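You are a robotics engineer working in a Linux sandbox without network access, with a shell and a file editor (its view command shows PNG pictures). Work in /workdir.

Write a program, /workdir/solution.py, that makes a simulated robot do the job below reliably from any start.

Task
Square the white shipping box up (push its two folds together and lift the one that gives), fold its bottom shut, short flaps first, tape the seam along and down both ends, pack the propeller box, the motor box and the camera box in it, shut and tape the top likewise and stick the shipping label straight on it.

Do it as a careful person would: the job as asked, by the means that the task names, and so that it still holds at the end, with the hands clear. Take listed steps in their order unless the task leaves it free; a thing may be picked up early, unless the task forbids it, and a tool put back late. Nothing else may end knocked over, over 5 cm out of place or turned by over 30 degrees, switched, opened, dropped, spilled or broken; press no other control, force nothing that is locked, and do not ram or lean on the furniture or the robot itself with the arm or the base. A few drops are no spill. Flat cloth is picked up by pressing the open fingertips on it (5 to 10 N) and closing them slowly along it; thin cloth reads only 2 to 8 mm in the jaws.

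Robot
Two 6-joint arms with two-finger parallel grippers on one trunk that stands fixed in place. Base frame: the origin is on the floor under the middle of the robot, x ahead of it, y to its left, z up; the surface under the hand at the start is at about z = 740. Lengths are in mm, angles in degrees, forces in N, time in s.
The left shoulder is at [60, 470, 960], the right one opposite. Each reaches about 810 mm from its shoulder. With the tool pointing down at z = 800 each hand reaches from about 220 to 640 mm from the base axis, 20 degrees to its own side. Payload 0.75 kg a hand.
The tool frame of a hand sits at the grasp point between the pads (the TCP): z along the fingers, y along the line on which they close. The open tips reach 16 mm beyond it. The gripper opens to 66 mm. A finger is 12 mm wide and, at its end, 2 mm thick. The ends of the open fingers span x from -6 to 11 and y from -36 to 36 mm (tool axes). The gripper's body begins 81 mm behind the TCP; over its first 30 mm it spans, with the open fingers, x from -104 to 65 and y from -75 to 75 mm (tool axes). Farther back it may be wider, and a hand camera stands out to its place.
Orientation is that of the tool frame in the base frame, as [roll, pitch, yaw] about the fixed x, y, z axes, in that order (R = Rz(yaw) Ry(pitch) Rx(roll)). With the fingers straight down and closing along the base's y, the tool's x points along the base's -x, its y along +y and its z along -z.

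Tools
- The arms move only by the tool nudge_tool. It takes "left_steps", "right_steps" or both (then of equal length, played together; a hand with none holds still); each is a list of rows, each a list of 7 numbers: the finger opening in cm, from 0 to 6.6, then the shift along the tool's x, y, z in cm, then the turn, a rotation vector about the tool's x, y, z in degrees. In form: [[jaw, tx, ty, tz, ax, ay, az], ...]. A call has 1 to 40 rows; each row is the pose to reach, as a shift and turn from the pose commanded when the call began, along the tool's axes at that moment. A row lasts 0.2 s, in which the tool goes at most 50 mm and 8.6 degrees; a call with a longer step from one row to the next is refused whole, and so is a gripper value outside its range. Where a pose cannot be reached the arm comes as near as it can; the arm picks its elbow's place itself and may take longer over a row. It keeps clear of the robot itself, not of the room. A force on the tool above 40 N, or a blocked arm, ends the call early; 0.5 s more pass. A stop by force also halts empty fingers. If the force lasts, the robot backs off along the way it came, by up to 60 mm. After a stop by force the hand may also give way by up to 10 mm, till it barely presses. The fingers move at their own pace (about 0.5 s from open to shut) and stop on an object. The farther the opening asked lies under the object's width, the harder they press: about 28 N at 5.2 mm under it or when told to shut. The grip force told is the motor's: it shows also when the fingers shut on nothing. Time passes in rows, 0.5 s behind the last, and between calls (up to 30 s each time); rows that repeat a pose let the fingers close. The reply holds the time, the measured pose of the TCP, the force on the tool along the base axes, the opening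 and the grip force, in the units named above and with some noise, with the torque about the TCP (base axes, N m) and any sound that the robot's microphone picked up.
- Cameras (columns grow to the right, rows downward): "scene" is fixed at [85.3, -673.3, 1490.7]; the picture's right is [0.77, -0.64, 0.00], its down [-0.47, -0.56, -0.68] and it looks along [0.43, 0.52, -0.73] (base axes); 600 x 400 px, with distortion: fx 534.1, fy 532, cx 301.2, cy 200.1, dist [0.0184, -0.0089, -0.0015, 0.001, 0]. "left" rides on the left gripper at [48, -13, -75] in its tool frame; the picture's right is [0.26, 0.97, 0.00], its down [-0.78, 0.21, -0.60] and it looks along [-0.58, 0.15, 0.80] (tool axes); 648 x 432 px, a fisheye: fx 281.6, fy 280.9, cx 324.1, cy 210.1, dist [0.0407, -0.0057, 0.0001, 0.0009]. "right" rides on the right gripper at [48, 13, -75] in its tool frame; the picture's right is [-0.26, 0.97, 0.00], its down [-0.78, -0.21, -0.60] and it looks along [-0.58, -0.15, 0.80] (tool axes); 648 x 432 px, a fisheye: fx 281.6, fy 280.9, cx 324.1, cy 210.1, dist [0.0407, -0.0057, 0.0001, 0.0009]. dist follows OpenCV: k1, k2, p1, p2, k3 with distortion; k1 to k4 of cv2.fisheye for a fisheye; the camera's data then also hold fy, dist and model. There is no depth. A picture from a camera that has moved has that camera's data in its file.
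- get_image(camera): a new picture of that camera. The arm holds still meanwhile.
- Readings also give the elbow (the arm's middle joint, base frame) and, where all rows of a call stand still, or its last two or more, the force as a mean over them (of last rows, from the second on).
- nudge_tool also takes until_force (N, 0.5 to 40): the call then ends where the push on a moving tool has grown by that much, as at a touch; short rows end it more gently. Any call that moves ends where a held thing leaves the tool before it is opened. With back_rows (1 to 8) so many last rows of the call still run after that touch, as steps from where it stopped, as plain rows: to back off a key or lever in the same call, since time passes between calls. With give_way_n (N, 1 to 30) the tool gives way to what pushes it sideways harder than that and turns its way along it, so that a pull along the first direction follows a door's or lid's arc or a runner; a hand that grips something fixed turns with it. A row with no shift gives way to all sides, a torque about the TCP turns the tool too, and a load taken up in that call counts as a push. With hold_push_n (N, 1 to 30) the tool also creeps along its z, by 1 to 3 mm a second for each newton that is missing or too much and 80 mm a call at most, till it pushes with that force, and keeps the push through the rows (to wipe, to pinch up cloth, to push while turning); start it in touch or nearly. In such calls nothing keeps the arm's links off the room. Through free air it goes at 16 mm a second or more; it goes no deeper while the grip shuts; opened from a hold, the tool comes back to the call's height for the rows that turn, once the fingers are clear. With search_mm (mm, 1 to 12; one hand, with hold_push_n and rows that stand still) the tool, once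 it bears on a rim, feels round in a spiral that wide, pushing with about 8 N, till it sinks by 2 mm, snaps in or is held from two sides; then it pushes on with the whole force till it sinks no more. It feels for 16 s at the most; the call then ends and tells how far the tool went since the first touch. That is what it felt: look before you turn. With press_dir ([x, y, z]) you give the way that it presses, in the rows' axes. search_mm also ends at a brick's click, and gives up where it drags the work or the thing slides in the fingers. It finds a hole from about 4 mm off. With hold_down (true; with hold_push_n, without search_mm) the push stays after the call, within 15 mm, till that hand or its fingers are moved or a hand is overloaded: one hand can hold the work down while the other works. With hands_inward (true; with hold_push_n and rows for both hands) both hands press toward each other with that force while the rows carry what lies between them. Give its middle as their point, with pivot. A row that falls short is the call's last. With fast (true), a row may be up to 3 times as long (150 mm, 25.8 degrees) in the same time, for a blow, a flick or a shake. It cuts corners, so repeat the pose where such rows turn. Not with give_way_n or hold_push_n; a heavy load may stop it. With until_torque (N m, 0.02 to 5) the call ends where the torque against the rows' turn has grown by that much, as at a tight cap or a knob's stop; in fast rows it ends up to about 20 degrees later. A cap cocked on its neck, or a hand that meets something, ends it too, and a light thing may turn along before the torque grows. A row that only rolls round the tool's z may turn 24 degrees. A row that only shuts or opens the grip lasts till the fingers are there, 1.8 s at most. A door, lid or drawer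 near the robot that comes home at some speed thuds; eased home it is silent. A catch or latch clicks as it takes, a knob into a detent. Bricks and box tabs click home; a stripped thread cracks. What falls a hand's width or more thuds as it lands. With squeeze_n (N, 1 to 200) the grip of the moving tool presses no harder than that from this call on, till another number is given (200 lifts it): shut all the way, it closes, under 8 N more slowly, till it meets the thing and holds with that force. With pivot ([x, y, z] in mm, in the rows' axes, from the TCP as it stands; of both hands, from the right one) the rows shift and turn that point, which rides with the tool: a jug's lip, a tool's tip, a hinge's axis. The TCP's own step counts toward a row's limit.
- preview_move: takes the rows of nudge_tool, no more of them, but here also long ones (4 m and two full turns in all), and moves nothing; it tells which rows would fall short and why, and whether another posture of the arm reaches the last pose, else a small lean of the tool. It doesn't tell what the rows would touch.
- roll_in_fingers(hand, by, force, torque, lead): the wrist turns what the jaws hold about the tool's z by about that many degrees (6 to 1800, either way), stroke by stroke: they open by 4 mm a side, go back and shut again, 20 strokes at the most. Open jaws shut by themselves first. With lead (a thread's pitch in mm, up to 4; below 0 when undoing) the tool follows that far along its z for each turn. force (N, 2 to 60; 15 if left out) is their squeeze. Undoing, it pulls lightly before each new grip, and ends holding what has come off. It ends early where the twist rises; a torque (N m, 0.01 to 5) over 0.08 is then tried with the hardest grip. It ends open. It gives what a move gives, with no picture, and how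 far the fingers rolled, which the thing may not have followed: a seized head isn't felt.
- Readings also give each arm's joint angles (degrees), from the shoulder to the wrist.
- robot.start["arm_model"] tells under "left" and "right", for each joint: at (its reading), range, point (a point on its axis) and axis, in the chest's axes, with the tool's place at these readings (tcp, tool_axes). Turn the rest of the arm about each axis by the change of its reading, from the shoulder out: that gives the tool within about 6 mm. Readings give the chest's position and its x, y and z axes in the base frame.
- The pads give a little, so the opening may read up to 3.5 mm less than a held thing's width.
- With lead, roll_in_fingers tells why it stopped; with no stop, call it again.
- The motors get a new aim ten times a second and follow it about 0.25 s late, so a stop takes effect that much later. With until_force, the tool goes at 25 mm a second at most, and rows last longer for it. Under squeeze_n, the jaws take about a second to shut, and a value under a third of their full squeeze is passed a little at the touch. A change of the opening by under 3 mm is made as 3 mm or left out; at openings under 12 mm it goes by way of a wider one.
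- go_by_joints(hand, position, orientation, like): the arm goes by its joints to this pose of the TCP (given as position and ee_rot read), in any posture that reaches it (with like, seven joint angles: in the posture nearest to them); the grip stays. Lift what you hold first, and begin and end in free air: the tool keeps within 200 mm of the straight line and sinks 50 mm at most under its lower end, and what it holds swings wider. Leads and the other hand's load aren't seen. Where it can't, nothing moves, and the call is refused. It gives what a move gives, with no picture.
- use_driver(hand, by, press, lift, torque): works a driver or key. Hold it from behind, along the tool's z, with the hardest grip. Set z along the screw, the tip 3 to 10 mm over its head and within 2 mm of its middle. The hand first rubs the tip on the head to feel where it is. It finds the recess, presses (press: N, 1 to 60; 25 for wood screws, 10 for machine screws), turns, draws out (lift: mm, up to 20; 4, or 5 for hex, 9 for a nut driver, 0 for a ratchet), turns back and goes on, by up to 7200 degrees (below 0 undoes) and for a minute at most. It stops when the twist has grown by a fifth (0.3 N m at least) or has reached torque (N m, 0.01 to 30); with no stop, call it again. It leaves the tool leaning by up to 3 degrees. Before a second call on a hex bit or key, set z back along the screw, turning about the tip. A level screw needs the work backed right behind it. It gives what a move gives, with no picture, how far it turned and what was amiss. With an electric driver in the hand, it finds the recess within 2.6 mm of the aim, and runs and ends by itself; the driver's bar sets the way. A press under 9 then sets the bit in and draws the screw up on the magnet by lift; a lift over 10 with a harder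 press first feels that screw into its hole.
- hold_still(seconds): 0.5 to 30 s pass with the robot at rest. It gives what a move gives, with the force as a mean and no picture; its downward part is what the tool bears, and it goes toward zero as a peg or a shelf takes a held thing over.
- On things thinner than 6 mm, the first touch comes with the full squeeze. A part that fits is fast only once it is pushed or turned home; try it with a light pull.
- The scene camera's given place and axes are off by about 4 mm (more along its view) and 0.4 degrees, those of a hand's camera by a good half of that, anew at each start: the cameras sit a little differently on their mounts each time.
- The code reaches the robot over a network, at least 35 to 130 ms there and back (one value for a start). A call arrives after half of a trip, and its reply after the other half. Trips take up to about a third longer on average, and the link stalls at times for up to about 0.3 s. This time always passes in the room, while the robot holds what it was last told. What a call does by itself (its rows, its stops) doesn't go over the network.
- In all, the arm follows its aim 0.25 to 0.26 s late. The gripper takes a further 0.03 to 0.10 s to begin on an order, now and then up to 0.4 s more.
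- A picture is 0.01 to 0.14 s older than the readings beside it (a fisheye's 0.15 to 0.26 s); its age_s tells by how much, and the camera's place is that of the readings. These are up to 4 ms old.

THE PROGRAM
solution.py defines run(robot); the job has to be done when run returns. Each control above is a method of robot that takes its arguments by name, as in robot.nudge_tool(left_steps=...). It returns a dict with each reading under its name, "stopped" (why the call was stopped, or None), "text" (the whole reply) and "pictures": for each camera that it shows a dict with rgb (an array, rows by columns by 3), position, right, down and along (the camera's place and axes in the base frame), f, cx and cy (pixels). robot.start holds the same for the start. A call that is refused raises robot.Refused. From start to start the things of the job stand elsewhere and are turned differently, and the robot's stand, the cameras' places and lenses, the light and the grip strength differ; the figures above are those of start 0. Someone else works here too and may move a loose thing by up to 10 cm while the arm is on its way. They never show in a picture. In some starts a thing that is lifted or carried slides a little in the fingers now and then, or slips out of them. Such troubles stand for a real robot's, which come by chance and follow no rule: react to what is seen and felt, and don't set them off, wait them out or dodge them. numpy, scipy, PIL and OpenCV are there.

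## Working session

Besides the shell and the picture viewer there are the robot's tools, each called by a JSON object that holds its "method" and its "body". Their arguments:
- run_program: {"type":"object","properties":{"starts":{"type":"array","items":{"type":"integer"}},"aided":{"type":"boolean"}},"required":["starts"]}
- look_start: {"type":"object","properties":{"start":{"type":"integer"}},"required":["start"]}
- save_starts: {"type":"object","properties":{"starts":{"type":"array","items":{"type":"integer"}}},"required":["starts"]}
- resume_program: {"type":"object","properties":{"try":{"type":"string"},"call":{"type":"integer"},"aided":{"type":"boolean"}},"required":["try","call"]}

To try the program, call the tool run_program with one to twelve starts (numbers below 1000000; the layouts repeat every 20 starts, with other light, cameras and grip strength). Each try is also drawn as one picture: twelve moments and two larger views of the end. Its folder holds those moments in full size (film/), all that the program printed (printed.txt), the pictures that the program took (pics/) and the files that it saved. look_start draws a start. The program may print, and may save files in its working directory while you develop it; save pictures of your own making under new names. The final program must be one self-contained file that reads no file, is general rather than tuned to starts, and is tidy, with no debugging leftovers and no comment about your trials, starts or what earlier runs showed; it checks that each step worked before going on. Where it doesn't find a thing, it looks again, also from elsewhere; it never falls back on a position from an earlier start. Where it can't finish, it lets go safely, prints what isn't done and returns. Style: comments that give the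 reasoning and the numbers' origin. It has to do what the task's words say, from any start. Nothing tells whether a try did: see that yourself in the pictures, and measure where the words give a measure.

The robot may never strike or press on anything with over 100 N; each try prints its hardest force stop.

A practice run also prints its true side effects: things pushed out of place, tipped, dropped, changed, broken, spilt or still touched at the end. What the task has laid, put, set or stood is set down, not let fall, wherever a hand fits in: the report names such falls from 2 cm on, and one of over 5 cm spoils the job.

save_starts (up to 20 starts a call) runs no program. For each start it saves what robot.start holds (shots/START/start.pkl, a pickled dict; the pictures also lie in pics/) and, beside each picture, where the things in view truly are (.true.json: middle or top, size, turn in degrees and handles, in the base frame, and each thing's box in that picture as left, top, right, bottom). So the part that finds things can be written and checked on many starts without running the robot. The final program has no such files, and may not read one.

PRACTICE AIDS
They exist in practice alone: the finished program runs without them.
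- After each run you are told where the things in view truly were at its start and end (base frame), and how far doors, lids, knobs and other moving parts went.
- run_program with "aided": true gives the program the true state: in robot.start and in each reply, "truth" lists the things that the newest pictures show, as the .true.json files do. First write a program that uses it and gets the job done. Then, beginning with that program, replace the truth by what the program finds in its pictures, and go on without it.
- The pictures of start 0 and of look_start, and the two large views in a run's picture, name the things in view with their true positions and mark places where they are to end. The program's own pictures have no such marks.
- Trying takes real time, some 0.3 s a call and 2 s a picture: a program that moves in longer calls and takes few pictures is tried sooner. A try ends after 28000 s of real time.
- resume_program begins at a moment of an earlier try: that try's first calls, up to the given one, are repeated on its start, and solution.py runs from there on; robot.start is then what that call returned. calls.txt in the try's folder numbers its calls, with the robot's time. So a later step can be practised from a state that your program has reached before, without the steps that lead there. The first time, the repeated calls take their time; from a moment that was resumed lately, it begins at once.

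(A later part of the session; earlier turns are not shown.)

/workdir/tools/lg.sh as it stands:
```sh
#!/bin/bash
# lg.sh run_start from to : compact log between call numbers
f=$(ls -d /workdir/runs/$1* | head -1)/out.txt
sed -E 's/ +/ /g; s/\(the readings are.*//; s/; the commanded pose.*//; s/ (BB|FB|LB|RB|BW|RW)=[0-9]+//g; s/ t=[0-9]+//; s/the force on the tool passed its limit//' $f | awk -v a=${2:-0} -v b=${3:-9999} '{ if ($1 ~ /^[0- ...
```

{"method": "run_program", "body": {"starts": [59,44,46,42], "aided": true}}

```text
start 59: the program ran to its end; ended at 2054 s after 1148 calls; force stops 0; side effects: none; picture: runs/145_start59/film.png
truly, at the start (base frame, mm): propeller box middle [526.0, 59.0, 755.0], turned 62.0 degrees; white shipping box inside top [444.0, -234.0, 818.0], turned -82.0 degrees; motor box middle [366.0, -2.0, 760.0], turned -138.0 degrees; camera box middle [384.0, 172.0, 757.0], turned 84.0 degrees; shipping label middle [635.0, 107.0, 815.0], turned -82.0 degrees; speed controller deck middle [425.0, 660.0, 752.0], turned -90.0 degrees; purple flight controller middle [380.0, 550.0, 745.0], turned -90.0 degrees; gold thumb nut middle [375.0, 781.0, 747.0], turned -90.0 degrees; top plate middle [483.0, 540.0, 747.0], turned -90.0 degrees; gold thumb nut middle [375.0, 837.0, 747.0], turned -90.0 degrees; nose camera middle [382.0, 480.0, 750.0], turned -90.0 degrees; white shipping box left bottom flap middle [399.0, -205.0, 748.0], turned to 0.0 degrees (shut 90.0, open 0.0); white shipping box front bottom flap middle [401.0, -240.0, 742.0], turned to 0.0 degrees (shut 90.0, open 0.0); white shipping box left wall middle [483.0, -193.0, 748.0], turned to 2.0 degrees (shut 90.0, open 0.0); white shipping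 box back bottom flap middle [422.0, -389.0, 751.0], turned to 0.0 degrees (shut 90.0, open 0.0); gold thumb nut middle [375.0, 893.0, 747.0], turned -90.0 degrees
truly, at the end (base frame, mm): white shipping box middle [386.0, -113.0, 792.0], turned 136.0 degrees; shipping label middle [461.0, -33.0, 845.0], turned -133.0 degrees; nose camera middle [382.0, 480.0, 750.0], turned -90.0 degrees; purple flight controller middle [380.0, 550.0, 745.0], turned -90.0 degrees; green clip-in battery middle [480.0, 447.0, 754.0], turned -90.0 degrees; top plate middle [483.0, 540.0, 747.0], turned -90.0 degrees; blue tape gun middle [533.0, -585.0, 769.0], turned 28.0 degrees
truly, parts that move: white shipping box left bottom flap turns from 90 (shut) to 0 (open) degrees: 0 at the start, -1 to 152.6 on the way, 89.7 at the end; white shipping box front bottom flap turns from 90 (shut) to 0 (open) degrees: 0 at the start, -1.5 to 90.3 on the way, 90 at the end; white shipping box left wall turns from 90 (shut) to 0 (open) degrees: 2 at the start, 2 to 132 on the way, 89 at the end; white shipping box back bottom flap turns from 90 (shut) to 0 (open) degrees: 0 at the start, -1.5 to 90.3 on the way, 90 at the end; white shipping box back wall turns from 90 (shut) to 0 (open) degrees: 178 at the start, 48 to 178 on the way, 91 at the end; white shipping box left top flap turns from 90 (shut) to 0 (open) degrees: 0 at the start, -0.6 to 144.7 on the way, 89.9 at the end; white shipping box front top flap turns from 90 (shut) to 0 (open) degrees: 0 at the start, -64.1 to 90.3 on the way, 90.2 at the end; white shipping box back top flap turns from 90 (shut) to 0 (open) degrees: 0 at the start, -62.6 to 90.3 on the way, 90.2 at the end
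While trying to tape the bottom: the tape gun has left the fingers.
While trying to tape the bottom: the tape gun has left the fingers.
While trying to pack the motor box: the camera box has left the fingers.
The box is packed, taped and labelled.

start 44: the program ran to its end; ended at 1215 s after 597 calls; force stops 0; side effects: none; picture: runs/145_start44/film.png
truly, at the start (base frame, mm): white shipping box middle [436.0, -221.0, 742.0], turned -79.0 degrees; propeller box middle [444.0, -9.0, 755.0], turned -91.0 degrees; white shipping box inside top [392.0, -229.0, 818.0], turned -79.0 degrees; motor box middle [323.0, -36.0, 760.0], turned -28.0 degrees; camera box middle [382.0, 144.0, 757.0], turned -2.0 degrees; shipping label middle [527.0, 34.0, 815.0], turned -80.0 degrees; white shipping box back bottom flap middle [376.0, -384.0, 751.0], turned to 0.0 degrees (shut 90.0, open 0.0); white shipping box back wall middle [464.0, -368.0, 751.0], turned to 178.0 degrees (shut 90.0, open 0.0); white shipping box right bottom flap middle [387.0, -418.0, 744.0], turned to -0.0 degrees (shut 90.0, open 0.0); label feeder middle [553.0, 38.0, 777.0], turned -80.0 degrees; white shipping box front bottom flap middle [349.0, -237.0, 742.0], turned to 0.0 degrees (shut 90.0, open 0.0); white shipping box right wall middle [470.0, -403.0, 744.0], turned to 2.0 degrees (shut 90.0, open 0.0); white shipping box left bottom flap middle [346.0, -202.0, 748.0], turned to 0.0 degrees (shut 90.0, open 0.0); white shipping box left wall middle [430.0, -186.0, 748.0], turned to 2.0 degrees (shut 90.0, open 0.0); white shipping box back top flap middle [551.0, -352.0, 751.0], turned to 0.0 degrees (shut 90.0, open 0.0); white shipping box right top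 flap middle [554.0, -387.0, 744.0], turned to -0.0 degrees (shut 90.0, open 0.0)
truly, at the end (base frame, mm): white shipping box middle [263.0, -6.0, 866.0], turned -86.0 degrees; propeller box middle [341.0, 281.0, 755.0], turned 0.0 degrees; white shipping box inside top [339.0, 0.0, 911.0], turned -86.0 degrees; motor box middle [472.0, 280.0, 760.0], turned 0.0 degrees; camera box middle [382.0, 144.0, 757.0], turned -2.0 degrees; shipping label middle [527.0, 34.0, 815.0], turned -80.0 degrees; white shipping box left bottom flap middle [332.0, 70.0, 912.0], turned to 91.6 degrees (shut 90.0, open 0.0); white shipping box left wall middle [331.0, 108.0, 866.0], turned to 87.4 degrees (shut 90.0, open 0.0); white shipping box front bottom flap middle [258.0, -6.0, 954.0], turned to -6.9 degrees (shut 90.0, open 0.0); white shipping box back bottom flap middle [385.0, -3.0, 940.0], turned to 53.4 degrees (shut 90.0, open 0.0); nose camera middle [331.0, 480.0, 750.0], turned -90.0 degrees; white shipping box right wall middle [348.0, -115.0, 866.0], turned to 87.4 degrees (shut 90.0, open 0.0); green clip-in battery middle [430.0, 447.0, 754.0], turned -90.0 degrees; blue tape gun middle [441.0, -697.0, 769.0], turned 12.0 degrees; white shipping box left top flap middle [332.0, 108.0, 781.0], turned to 0.0 degrees (shut 90.0, open 0.0); white shipping box right bottom flap middle [346.0, -77.0, 912.0], turned to 91.8 degrees (shut 90.0, open 0.0)
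truly, parts that move: white shipping box back bottom flap turns from 90 (shut) to 0 (open) degrees: 0 at the start, -1.5 to 90.5 on the way, 53.4 at the end; white shipping box back wall turns from 90 (shut) to 0 (open) degrees: 178 at the start, 49.1 to 178 on the way, 92.6 at the end; white shipping box right bottom flap turns from 90 (shut) to 0 (open) degrees: -0 at the start, -0.4 to 152.4 on the way, 91.8 at the end; white shipping box front bottom flap turns from 90 (shut) to 0 (open) degrees: 0 at the start, -45.3 to 90.3 on the way, -6.9 at the end; white shipping box right wall turns from 90 (shut) to 0 (open) degrees: 2 at the start, 2 to 130.9 on the way, 87.4 at the end; white shipping box left bottom flap turns from 90 (shut) to 0 (open) degrees: 0 at the start, -1.6 to 155.1 on the way, 91.6 at the end; white shipping box left wall turns from 90 (shut) to 0 (open) degrees: 2 at the start, 2 to 130.9 on the way, 87.4 at the end; white shipping box back top flap turns from 90 (shut) to 0 (open) degrees: 0 at the start, -12.5 to 1.9 on the way, 0.8 at the end
While trying to tape the bottom: the box gives way to the tape gun.
While trying to tape the bottom: the tape gun has left the fingers.
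While trying to tape the bottom: no room to tape the shipping box.
While trying to tape the bottom: no room to tape the shipping box.
While trying to tape the bottom: no free way for the left arm.
While trying to tape the bottom: no free way for the left arm.
While trying to tape the bottom: no free way for the left arm.

start 46: the program ran to its end; ended at 1437 s after 800 calls; force stops 0; side effects: none; picture: runs/145_start46/film.png
truly, at the start (base frame, mm): white shipping box middle [333.0, -180.0, 742.0], turned -90.0 degrees; propeller box middle [343.0, 55.0, 755.0], turned -88.0 degrees; white shipping box inside top [288.0, -180.0, 818.0], turned -90.0 degrees; motor box middle [505.0, -34.0, 760.0], turned -49.0 degrees; camera box middle [242.0, 68.0, 757.0], turned -156.0 degrees; shipping label middle [465.0, 85.0, 815.0], turned -90.0 degrees; white shipping box back top flap middle [422.0, -330.0, 751.0], turned to 0.0 degrees (shut 90.0, open 0.0); white shipping box front top flap middle [422.0, -180.0, 742.0], turned to 0.0 degrees (shut 90.0, open 0.0); label feeder middle [491.0, 85.0, 777.0], turned -90.0 degrees; white shipping box back wall middle [333.0, -330.0, 751.0], turned to 178.0 degrees (shut 90.0, open 0.0); white shipping box left top flap middle [418.0, -145.0, 748.0], turned to 0.0 degrees (shut 90.0, open 0.0); white shipping box left wall middle [333.0, -145.0, 748.0], turned to 2.0 degrees (shut 90.0, open 0.0); white shipping box back bottom flap middle [244.0, -330.0, 751.0], turned to 0.0 degrees (shut 90.0, open 0.0); leaflet middle [724.0, -245.0, 873.0], turned -90.0 degrees; white shipping box front bottom flap middle [244.0, -180.0, 742.0], turned to 0.0 degrees (shut 90.0, open 0.0); white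 shipping box left bottom flap middle [248.0, -145.0, 748.0], turned to 0.0 degrees (shut 90.0, open 0.0)
truly, at the end (base frame, mm): white shipping box middle [335.0, -162.0, 793.0], turned 131.0 degrees; shipping label middle [418.0, -86.0, 845.0], turned -137.0 degrees; green clip-in battery middle [330.0, 447.0, 754.0], turned -90.0 degrees; nose camera middle [231.0, 480.0, 750.0], turned -90.0 degrees; blue tape gun middle [368.0, -565.0, 769.0], turned 11.0 degrees; purple flight controller middle [230.0, 550.0, 745.0], turned -90.0 degrees; top plate middle [333.0, 540.0, 747.0], turned -90.0 degrees; red trainer propeller middle [481.0, 500.0, 750.0], turned 0.0 degrees; white shipping box front top flap middle [364.0, -137.0, 843.0], turned to 90.1 degrees (shut 90.0, open 0.0); white shipping box left top flap middle [438.0, -165.0, 838.0], turned to 91.6 degrees (shut 90.0, open 0.0); speed controller deck middle [275.0, 660.0, 752.0], turned -90.0 degrees; white shipping box left wall middle [464.0, -193.0, 792.0], turned to 87.4 degrees (shut 90.0, open 0.0)
truly, parts that move: white shipping box back top flap turns from 90 (shut) to 0 (open) degrees: 0 at the start, -65.5 to 90.4 on the way, 90.2 at the end; white shipping box front top flap turns from 90 (shut) to 0 (open) degrees: 0 at the start, -64.5 to 90.4 on the way, 90.1 at the end; white shipping box back wall turns from 90 (shut) to 0 (open) degrees: 178 at the start, 48.3 to 178 on the way, 92.6 at the end; white shipping box left top flap turns from 90 (shut) to 0 (open) degrees: 0 at the start, -0.4 to 156.2 on the way, 91.6 at the end; white shipping box left wall turns from 90 (shut) to 0 (open) degrees: 2 at the start, 2 to 131.7 on the way, 87.4 at the end; white shipping box back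 bottom flap turns from 90 (shut) to 0 (open) degrees: 0 at the start, -1.7 to 90.4 on the way, 90 at the end; white shipping box front bottom flap turns from 90 (shut) to 0 (open) degrees: 0 at the start, -1.5 to 90.3 on the way, 90 at the end; white shipping box left bottom flap turns from 90 (shut) to 0 (open) degrees: 0 at the start, -1.2 to 153.3 on the way, 89.7 at the end
While trying to tape the bottom: the tape gun has left the fingers.
The box is packed, taped and labelled.

start 42: the program ran to its end; ended at 1427 s after 798 calls; force stops 1, the hardest at 40 N; side effects: none; picture: runs/145_start42/film.png
truly, at the start (base frame, mm): white shipping box middle [327.0, -126.0, 742.0], turned -94.0 degrees; propeller box middle [381.0, 81.0, 755.0], turned -83.0 degrees; white shipping box inside top [283.0, -123.0, 818.0], turned -94.0 degrees; motor box middle [258.0, 96.0, 760.0], turned -87.0 degrees; camera box middle [317.0, 213.0, 757.0], turned -154.0 degrees; shipping label middle [489.0, 138.0, 815.0], turned -85.0 degrees; white shipping box left wall middle [330.0, -91.0, 748.0], turned to 2.0 degrees (shut 90.0, open 0.0); white shipping box left top flap middle [415.0, -97.0, 748.0], turned to 0.0 degrees (shut 90.0, open 0.0); white shipping box left bottom flap middle [245.0, -85.0, 748.0], turned to 0.0 degrees (shut 90.0, open 0.0); white shipping box front top flap middle [416.0, -133.0, 742.0], turned to 0.0 degrees (shut 90.0, open 0.0); white shipping box front bottom flap middle [239.0, -120.0, 742.0], turned to 0.0 degrees (shut 90.0, open 0.0); white shipping box back wall middle [317.0, -276.0, 751.0], turned to 178.0 degrees (shut 90.0, open 0.0); white shipping box back top flap middle [406.0, -282.0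, 751.0], turned to 0.0 degrees (shut 90.0, open 0.0); white shipping box back bottom flap middle [228.0, -270.0, 751.0], turned to 0.0 degrees (shut 90.0, open 0.0); white shipping box right wall middle [315.0, -311.0, 744.0], turned to 2.0 degrees (shut 90.0, open 0.0); white shipping box right top flap middle [399.0, -317.0, 744.0], turned to -0.0 degrees (shut 90.0, open 0.0)
truly, at the end (base frame, mm): white shipping box middle [292.0, -173.0, 792.0], turned 124.0 degrees; shipping label middle [380.0, -111.0, 845.0], turned -146.0 degrees; blue tape gun middle [353.0, -556.0, 769.0], turned 16.0 degrees; green clip-in battery middle [330.0, 497.0, 754.0], turned -90.0 degrees; nose camera middle [232.0, 530.0, 750.0], turned -90.0 degrees; white shipping box left top flap middle [394.0, -189.0, 839.0], turned to 90.2 degrees (shut 90.0, open 0.0); purple flight controller middle [230.0, 600.0, 745.0], turned -90.0 degrees; top plate middle [333.0, 590.0, 747.0], turned -90.0 degrees; white shipping box front top flap middle [324.0, -152.0, 843.0], turned to 90.2 degrees (shut 90.0, open 0.0); white shipping box left wall middle [417.0, -220.0, 792.0], turned to 87.4 degrees (shut 90.0, open 0.0); red trainer propeller middle [481.0, 550.0, 750.0], turned 0.0 degrees; white shipping box back top flap middle [384.0, -103.0, 843.0], turned to 90.2 degrees (shut 90.0, open 0.0)
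truly, parts that move: white shipping box left wall turns from 90 (shut) to 0 (open) degrees: 2 at the start, 2 to 131.7 on the way, 87.4 at the end; white shipping box left top flap turns from 90 (shut) to 0 (open) degrees: 0 at the start, 0 to 152.3 on the way, 90.2 at the end; white shipping box left bottom flap turns from 90 (shut) to 0 (open) degrees: 0 at the start, -0.1 to 154 on the way, 89.7 at the end; white shipping box front top flap turns from 90 (shut) to 0 (open) degrees: 0 at the start, -65.5 to 90.3 on the way, 90.2 at the end; white shipping box front bottom flap turns from 90 (shut) to 0 (open) degrees: 0 at the start, -1.5 to 90.5 on the way, 90 at the end; white shipping box back wall turns from 90 (shut) to 0 (open) degrees: 178 at the start, 48.3 to 178 on the way, 92.6 at the end; white shipping box back top flap turns from 90 (shut) to 0 (open) degrees: 0 at the start, -66.3 to 90.3 on the way, 90.2 at the end; white shipping box back bottom flap turns from 90 (shut) to 0 (open) degrees: 0 at the start, -1.5 to 90.5 on the way, 90 at the end
While trying to stand the box bottom up: the motor box seems to have been moved.
While trying to stand the box bottom up: the shipping box seems to have been moved.
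While trying to tape the top: no room to tape the shipping box.
The box is packed, taped and labelled.
```

```bash
cd /workdir; W=170 tools/lg.sh 145_start44 | head -150; ls runs/145_start44
```

```text
 survey 0.91 0.87 0.89 0.80 0.74 0.79 [ 435. -218.3 10.6 2.2] [ 0.1 -0.3 0.2 0.5 0.7 -0.2] [-0.4 -0.3 0.3 1.7 -0.6 1.7]
STEP 51 lay the tape gun ready cpu=11
 51 pick tape g room 58 ()
 66 put tape g room 62 ()
 67 hold tape gun [ 557.4 -546.2 826.4] -3.0 met 0.70 | off [-1.6 2.8 0.4] yaw -3.0 tilt 24 moved [ 0. 0. -1.7] [ 0. -25.2 0. ]
 69 hold tape gun [ 433.5 -699.8 833.3] 10.2 met 0.61 | off [-5.5 1.2 6.3] yaw 10.0 tilt 21 moved [-0.7 0. 4. ] [ 0. -20.1 0. ]
 85 look tape gun [ 448.4 -697.5 769. ] 10.7 met 0.74 | off [0.4 4.5 0. ] yaw 10.0 tilt 0
STEP 85 open the flat box cpu=12
 85 pick propel room 7 ()
 101 put propel room 20 ()
 104 hold propeller box [349.7 61.2 832.5] 180.0 met 0.06 | off [ 1.7 6.2 -0.5] yaw 175.0 tilt 1 moved [0. 0. 0.] [0. 0. 0.]
 111 pick propel room 18 ()
 121 put propel room 44 ()
 122 hold propeller box [343.1 57.7 821.3] 174.2 met 0.68 | off [-5.9 3.7 0.3] yaw 174.0 tilt 1 moved [ 3.1 0. -8.6] [0. 0. 0.]
 125 hold propeller box [356.9 280.4 825.7] 0.0 met 0.71 | off [ 8.9 0.4 -4.3] yaw 0.0 tilt 1 moved [ 8.1 0. -2.9] [ 0. -3.8 0. ]
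 135 pick motor room 27 ()
 151 put motor room 26 ()
 159 slide shippi room 28 ((-90, 36, -90, 90), (0, 0, 1)) [ 394.5 -191.5 6.2 2.2]
 177 look lying [ 392.2 -184.9 6.1 3.2] fl [0. 0. 0. 0.] met 0.76 | off [-1.8 2.1 -0.2] yaw -84.0 tilt 0
 177 open_up shippi room 19 ()
 196 look lying [ 389.4 -178.5 6. 38.1] fl [0. 0. 0. 0.] met 0.73 | off [-0.6 2.5 -0.2] yaw -84.0 tilt 0 LW=36
STEP 196 stand the box bottom up cpu=23
 196 stand_up shippi room 21 (1,) [333. -87. 10. 48.1]
 212 look on flaps [325.2 -99.3 10. 46.5] fl [-1. -1. 0. 2.] met 0.72 | off [-1.1 3.7 -0.5] yaw -80.0 tilt 90 LW=47
STEP 212 square the box cpu=26
 212 carry shippi room 22 ((0, 0),) [325.2 -99.3 10. 90. ]
 233 look on flaps [328. -98.3 10.1 89.4] fl [-1. -1. 1. 1.] met 0.67 | off [-0.6 2. -0.5] yaw -79.0 tilt 90 LW=89
STEP 233 fold the bottom's short flaps cpu=27
 233 carry shippi room 18 ((0, 20),) [371.9 -61.8 59.8 89.4]
 252 look on flaps [374.3 -60.6 60. 88.7] fl [ 0. -2. 0. 2.] met 0.73 | off [-0.5 2.7 -0.5] yaw -30.0 tilt 90 LW=89
 252 crease shippi room 22 ((2, 22),)
 call 261 STOP stopped in row 2 (left hand): the held thing left the tool
 272 look on flaps [373.3 -60.5 59.4 87.6] fl [86. 86. -1. 0.] met 0.78 | off [-0.4 2.1 -0.5] yaw -31.0 tilt 90 LW=88
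STEP 272 fold the bottom's long flaps cpu=39
 272 fold shippi room 39 ((35, 35),)
 290 look on flaps [373.1 -60.5 59.5 87.4] fl [86. 86. 45. 47.] met 0.68 | off [-0.8 2.2 -0.5] yaw -31.0 tilt 90 LW=87
STEP 290 tape the bottom cpu=41
 290 pick tape g room 39 ()
 306 tape shippi room 22 (66, 0)
 heard 328:rip 348:snap
PRINT While trying to tape the bottom: the box gives way to the tape gun.
 call 362 STOP ["left hand out of reach, approached as far as the arm can: row 1 (row 1: the arm can't take that pose from this posture; "]
 364 put tape g room 47 ()
 365 hold tape gun [ 164.4 3.3 1139.8] -42.4 met 0.75 | off [-1.6 -2.7 1.8] yaw -43.0 tilt 87 moved [-12.9 0. -5.9] [ 0. -9.4 0. ]
 383 look on flaps [339. -1. 4.3 87.5] fl [90. 90. 92. 92.] met 0.61 | off [-0.7 2.6 -0.5] yaw -86.0 tilt 90 FB=-7 FT=8 LW=87
 tape ........####... ............... ..................................... facing 0.73 -0.67
 share (5, 2, 8) 54 0.00
 share (5, 2, 8) 14 0.00
 share (5, 2, 8) 14 0.14
STEP 393 tape the bottom cpu=45
 393 pick tape g room 40 ()
 call 406 STOP stopped in row 19 (right hand): the held thing left the tool
PRINT While trying to tape the bottom: the tape gun has left the fingers.
 416 look on flaps [339.2 -1.5 4.2 87.5] fl [90. 90. 92. 92.] met 0.62 | off [-0.5 2.1 -0.5] yaw -86.0 tilt 90 FB=-7 FT=8 LW=87
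 421 look tape gun roll [ 372.1 -707.7 788. ] -11.9 met 0.63 | off [1.1 0.3 2. ] yaw -14.0 tilt 90
 tape ........####... ............... ..................................... facing 0.68 -0.67
 share (5, 2, 8) 54 0.00
 share (5, 2, 8) 14 0.00
 share (5, 2, 8) 14 0.14
STEP 431 lay the tape gun ready cpu=77
 431 topple tape g room 84 (15, 0)
 441 look tape gun [ 323.1 -812.4 769. ] -35.8 met 0.65 | off [3.1 3.6 0. ] yaw -37.0 tilt 0
STEP 441 lay the tape gun ready cpu=81
 441 pick tape g room 2 ()
 pick room 2
 2 right things [ 281. -803. 813.] 36 [ 353. -853. 809.]
 38 right body [ 281. -803. 813.] 38 [ 198. -743. 802.]
 456 put tape g room 61 ()
 457 hold tape gun [ 321.9 -812.7 843.6] -35.4 met 0.43 | off [ 3.9 0.3 17.6] yaw -35.0 tilt 24 moved [0. 0. 0.] [0. 0. 0.]
 459 hold tape gun [ 436.3 -701.2 832.4] 9.7 met 0.59 | off [1.3 2.8 4.4] yaw 9.0 tilt 25 moved [0.1 0. 1.3] [ 0. -22.1 0. ]
 471 look tape gun [ 441.3 -698.2 769. ] 10.3 met 0.76 | off [0.3 4.8 0. ] yaw 9.0 tilt 0
STEP 471 tape the bottom cpu=82
 471 pick tape g room 39 ()
 488 tape shippi NO ROOM
PRINT While trying to tape the bottom: no room to tape the shipping box.
 488 put tape g room 49 ()
 503 look on flaps [339.3 -1.5 4.2 87.6] fl [90. 90. 91. 92.] met 0.61 | off [-0.5 2.1 -0.5] yaw -86.0 tilt 90 FB=-7 FT=8 LW=87
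 tape ........####... ............... ..................................... facing 0.67 -0.66
 share (5, 2, 8) 54 0.00
 share (5, 2, 8) 14 0.00
 share (5, 2, 8) 14 0.14
STEP 513 tape the bottom cpu=111
 513 pick tape g room 39 ()
 527 tape shippi NO ROOM
PRINT While trying to tape the bottom: no room to tape the shipping box.
 527 put tape g room 49 ()
 544 look on flaps [339.1 -1.4 4.2 87.6] fl [90. 90. 91. 91.] met 0.59 | off [-0.6 2.2 -0.5] yaw -86.0 tilt 90 FB=-7 FT=8 LW=87
 tape ........####... ............... ..................................... facing 0.68 -0.67
 share (5, 2, 8) 54 0.00
 share (5, 2, 8) 14 0.00
 share (5, 2, 8) 14 0.14
STEP 554 tape the bottom cpu=139
 554 pick camera room -12 ()
 pick room -12
 -12 left things [380. 147. 846.] 27 [363. 101. 891.]
 39 left body read [380. 147. 771.] 21 [247. 128. 849.]
PRINT While trying to tape the bottom: no free way for the left arm.
 560 look on flaps [339.1 -1.3 4.1 87.5] fl [90. 90. 92. 92.] met 0.62 | off [-0.6 2.4 -0.5] yaw -86.0 tilt 90 FB=-7 FT=8 LW=87
 565 look camera box [378.5 146.6 757. ] -0.4 met 0.75 | off [-3.5 2.6 0. ] yaw -2.0 tilt 0
 tape ........####... ............... ..................................... facing 0.67 -0.66
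 share (5, 2, 8) 54 0.00
 share (5, 2, 8) 14 0.00
 share (5, 2, 8) 14 0.14
STEP 575 tape the bottom cpu=172
 575 pick camera room -10 ()
 pick room -10
 -10 left things [366. 147. 771.] 27 [397. 100. 808.]
 36 left q2 [366. 147. 771.] [-37. 56. 64. -23. 92. 150.]
PRINT While trying to tape the bottom: no free way for the left arm.
 581 look on flaps [339.1 -1.5 4.1 87.4] fl [89. 90. 93. 92.] met 0.62 | off [-0.6 2.3 -0.5] yaw -86.0 tilt 90 FB=-7 FT=8 LW=87
 586 look camera box [378.5 146.9 757. ] -0.3 met 0.73 | off [-3.5 2.9 0. ] yaw -2.0 tilt 0
 tape ........####... ............... ..................................... facing 0.68 -0.67
 share (5, 2, 8) 54 0.00
 share (5, 2, 8) 14 0.00
 share (5, 2, 8) 14 0.14
STEP 596 tape the bottom cpu=206
 596 pick camera room -11 ()
 pick room -11
 -11 left things [367. 147. 846.] 27 [397. 101. 883.]
 36 left q2 [367. 147. 771.] [-37. 56. 65. -23. 92. 150.]
PRINT While trying to tape the bottom: no free way for the left arm.
END 597 cpu=238
calls.txt
cams.pkl
film
film.png
out.txt
pics
printed.txt
solution.py
start.pkl
state196.pkl
state212.pkl
state233.pkl
state272.pkl
state290.pkl
state393.pkl
state431.pkl
state441.pkl
state471.pkl
state51.pkl
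state513.pkl
state554.pkl
state575.pkl
state596.pkl
state85.pkl
```

```bash
cd /workdir; wc -l final/*.py
```

```text
   197 final/1geo.py
   191 final/2bot.py
   290 final/3plan.py
   312 final/4see.py
   275 final/5things.py
   530 final/6acts.py
   193 final/7look.py
   160 final/8plan.py
   299 final/9job.py
  2447 total
```

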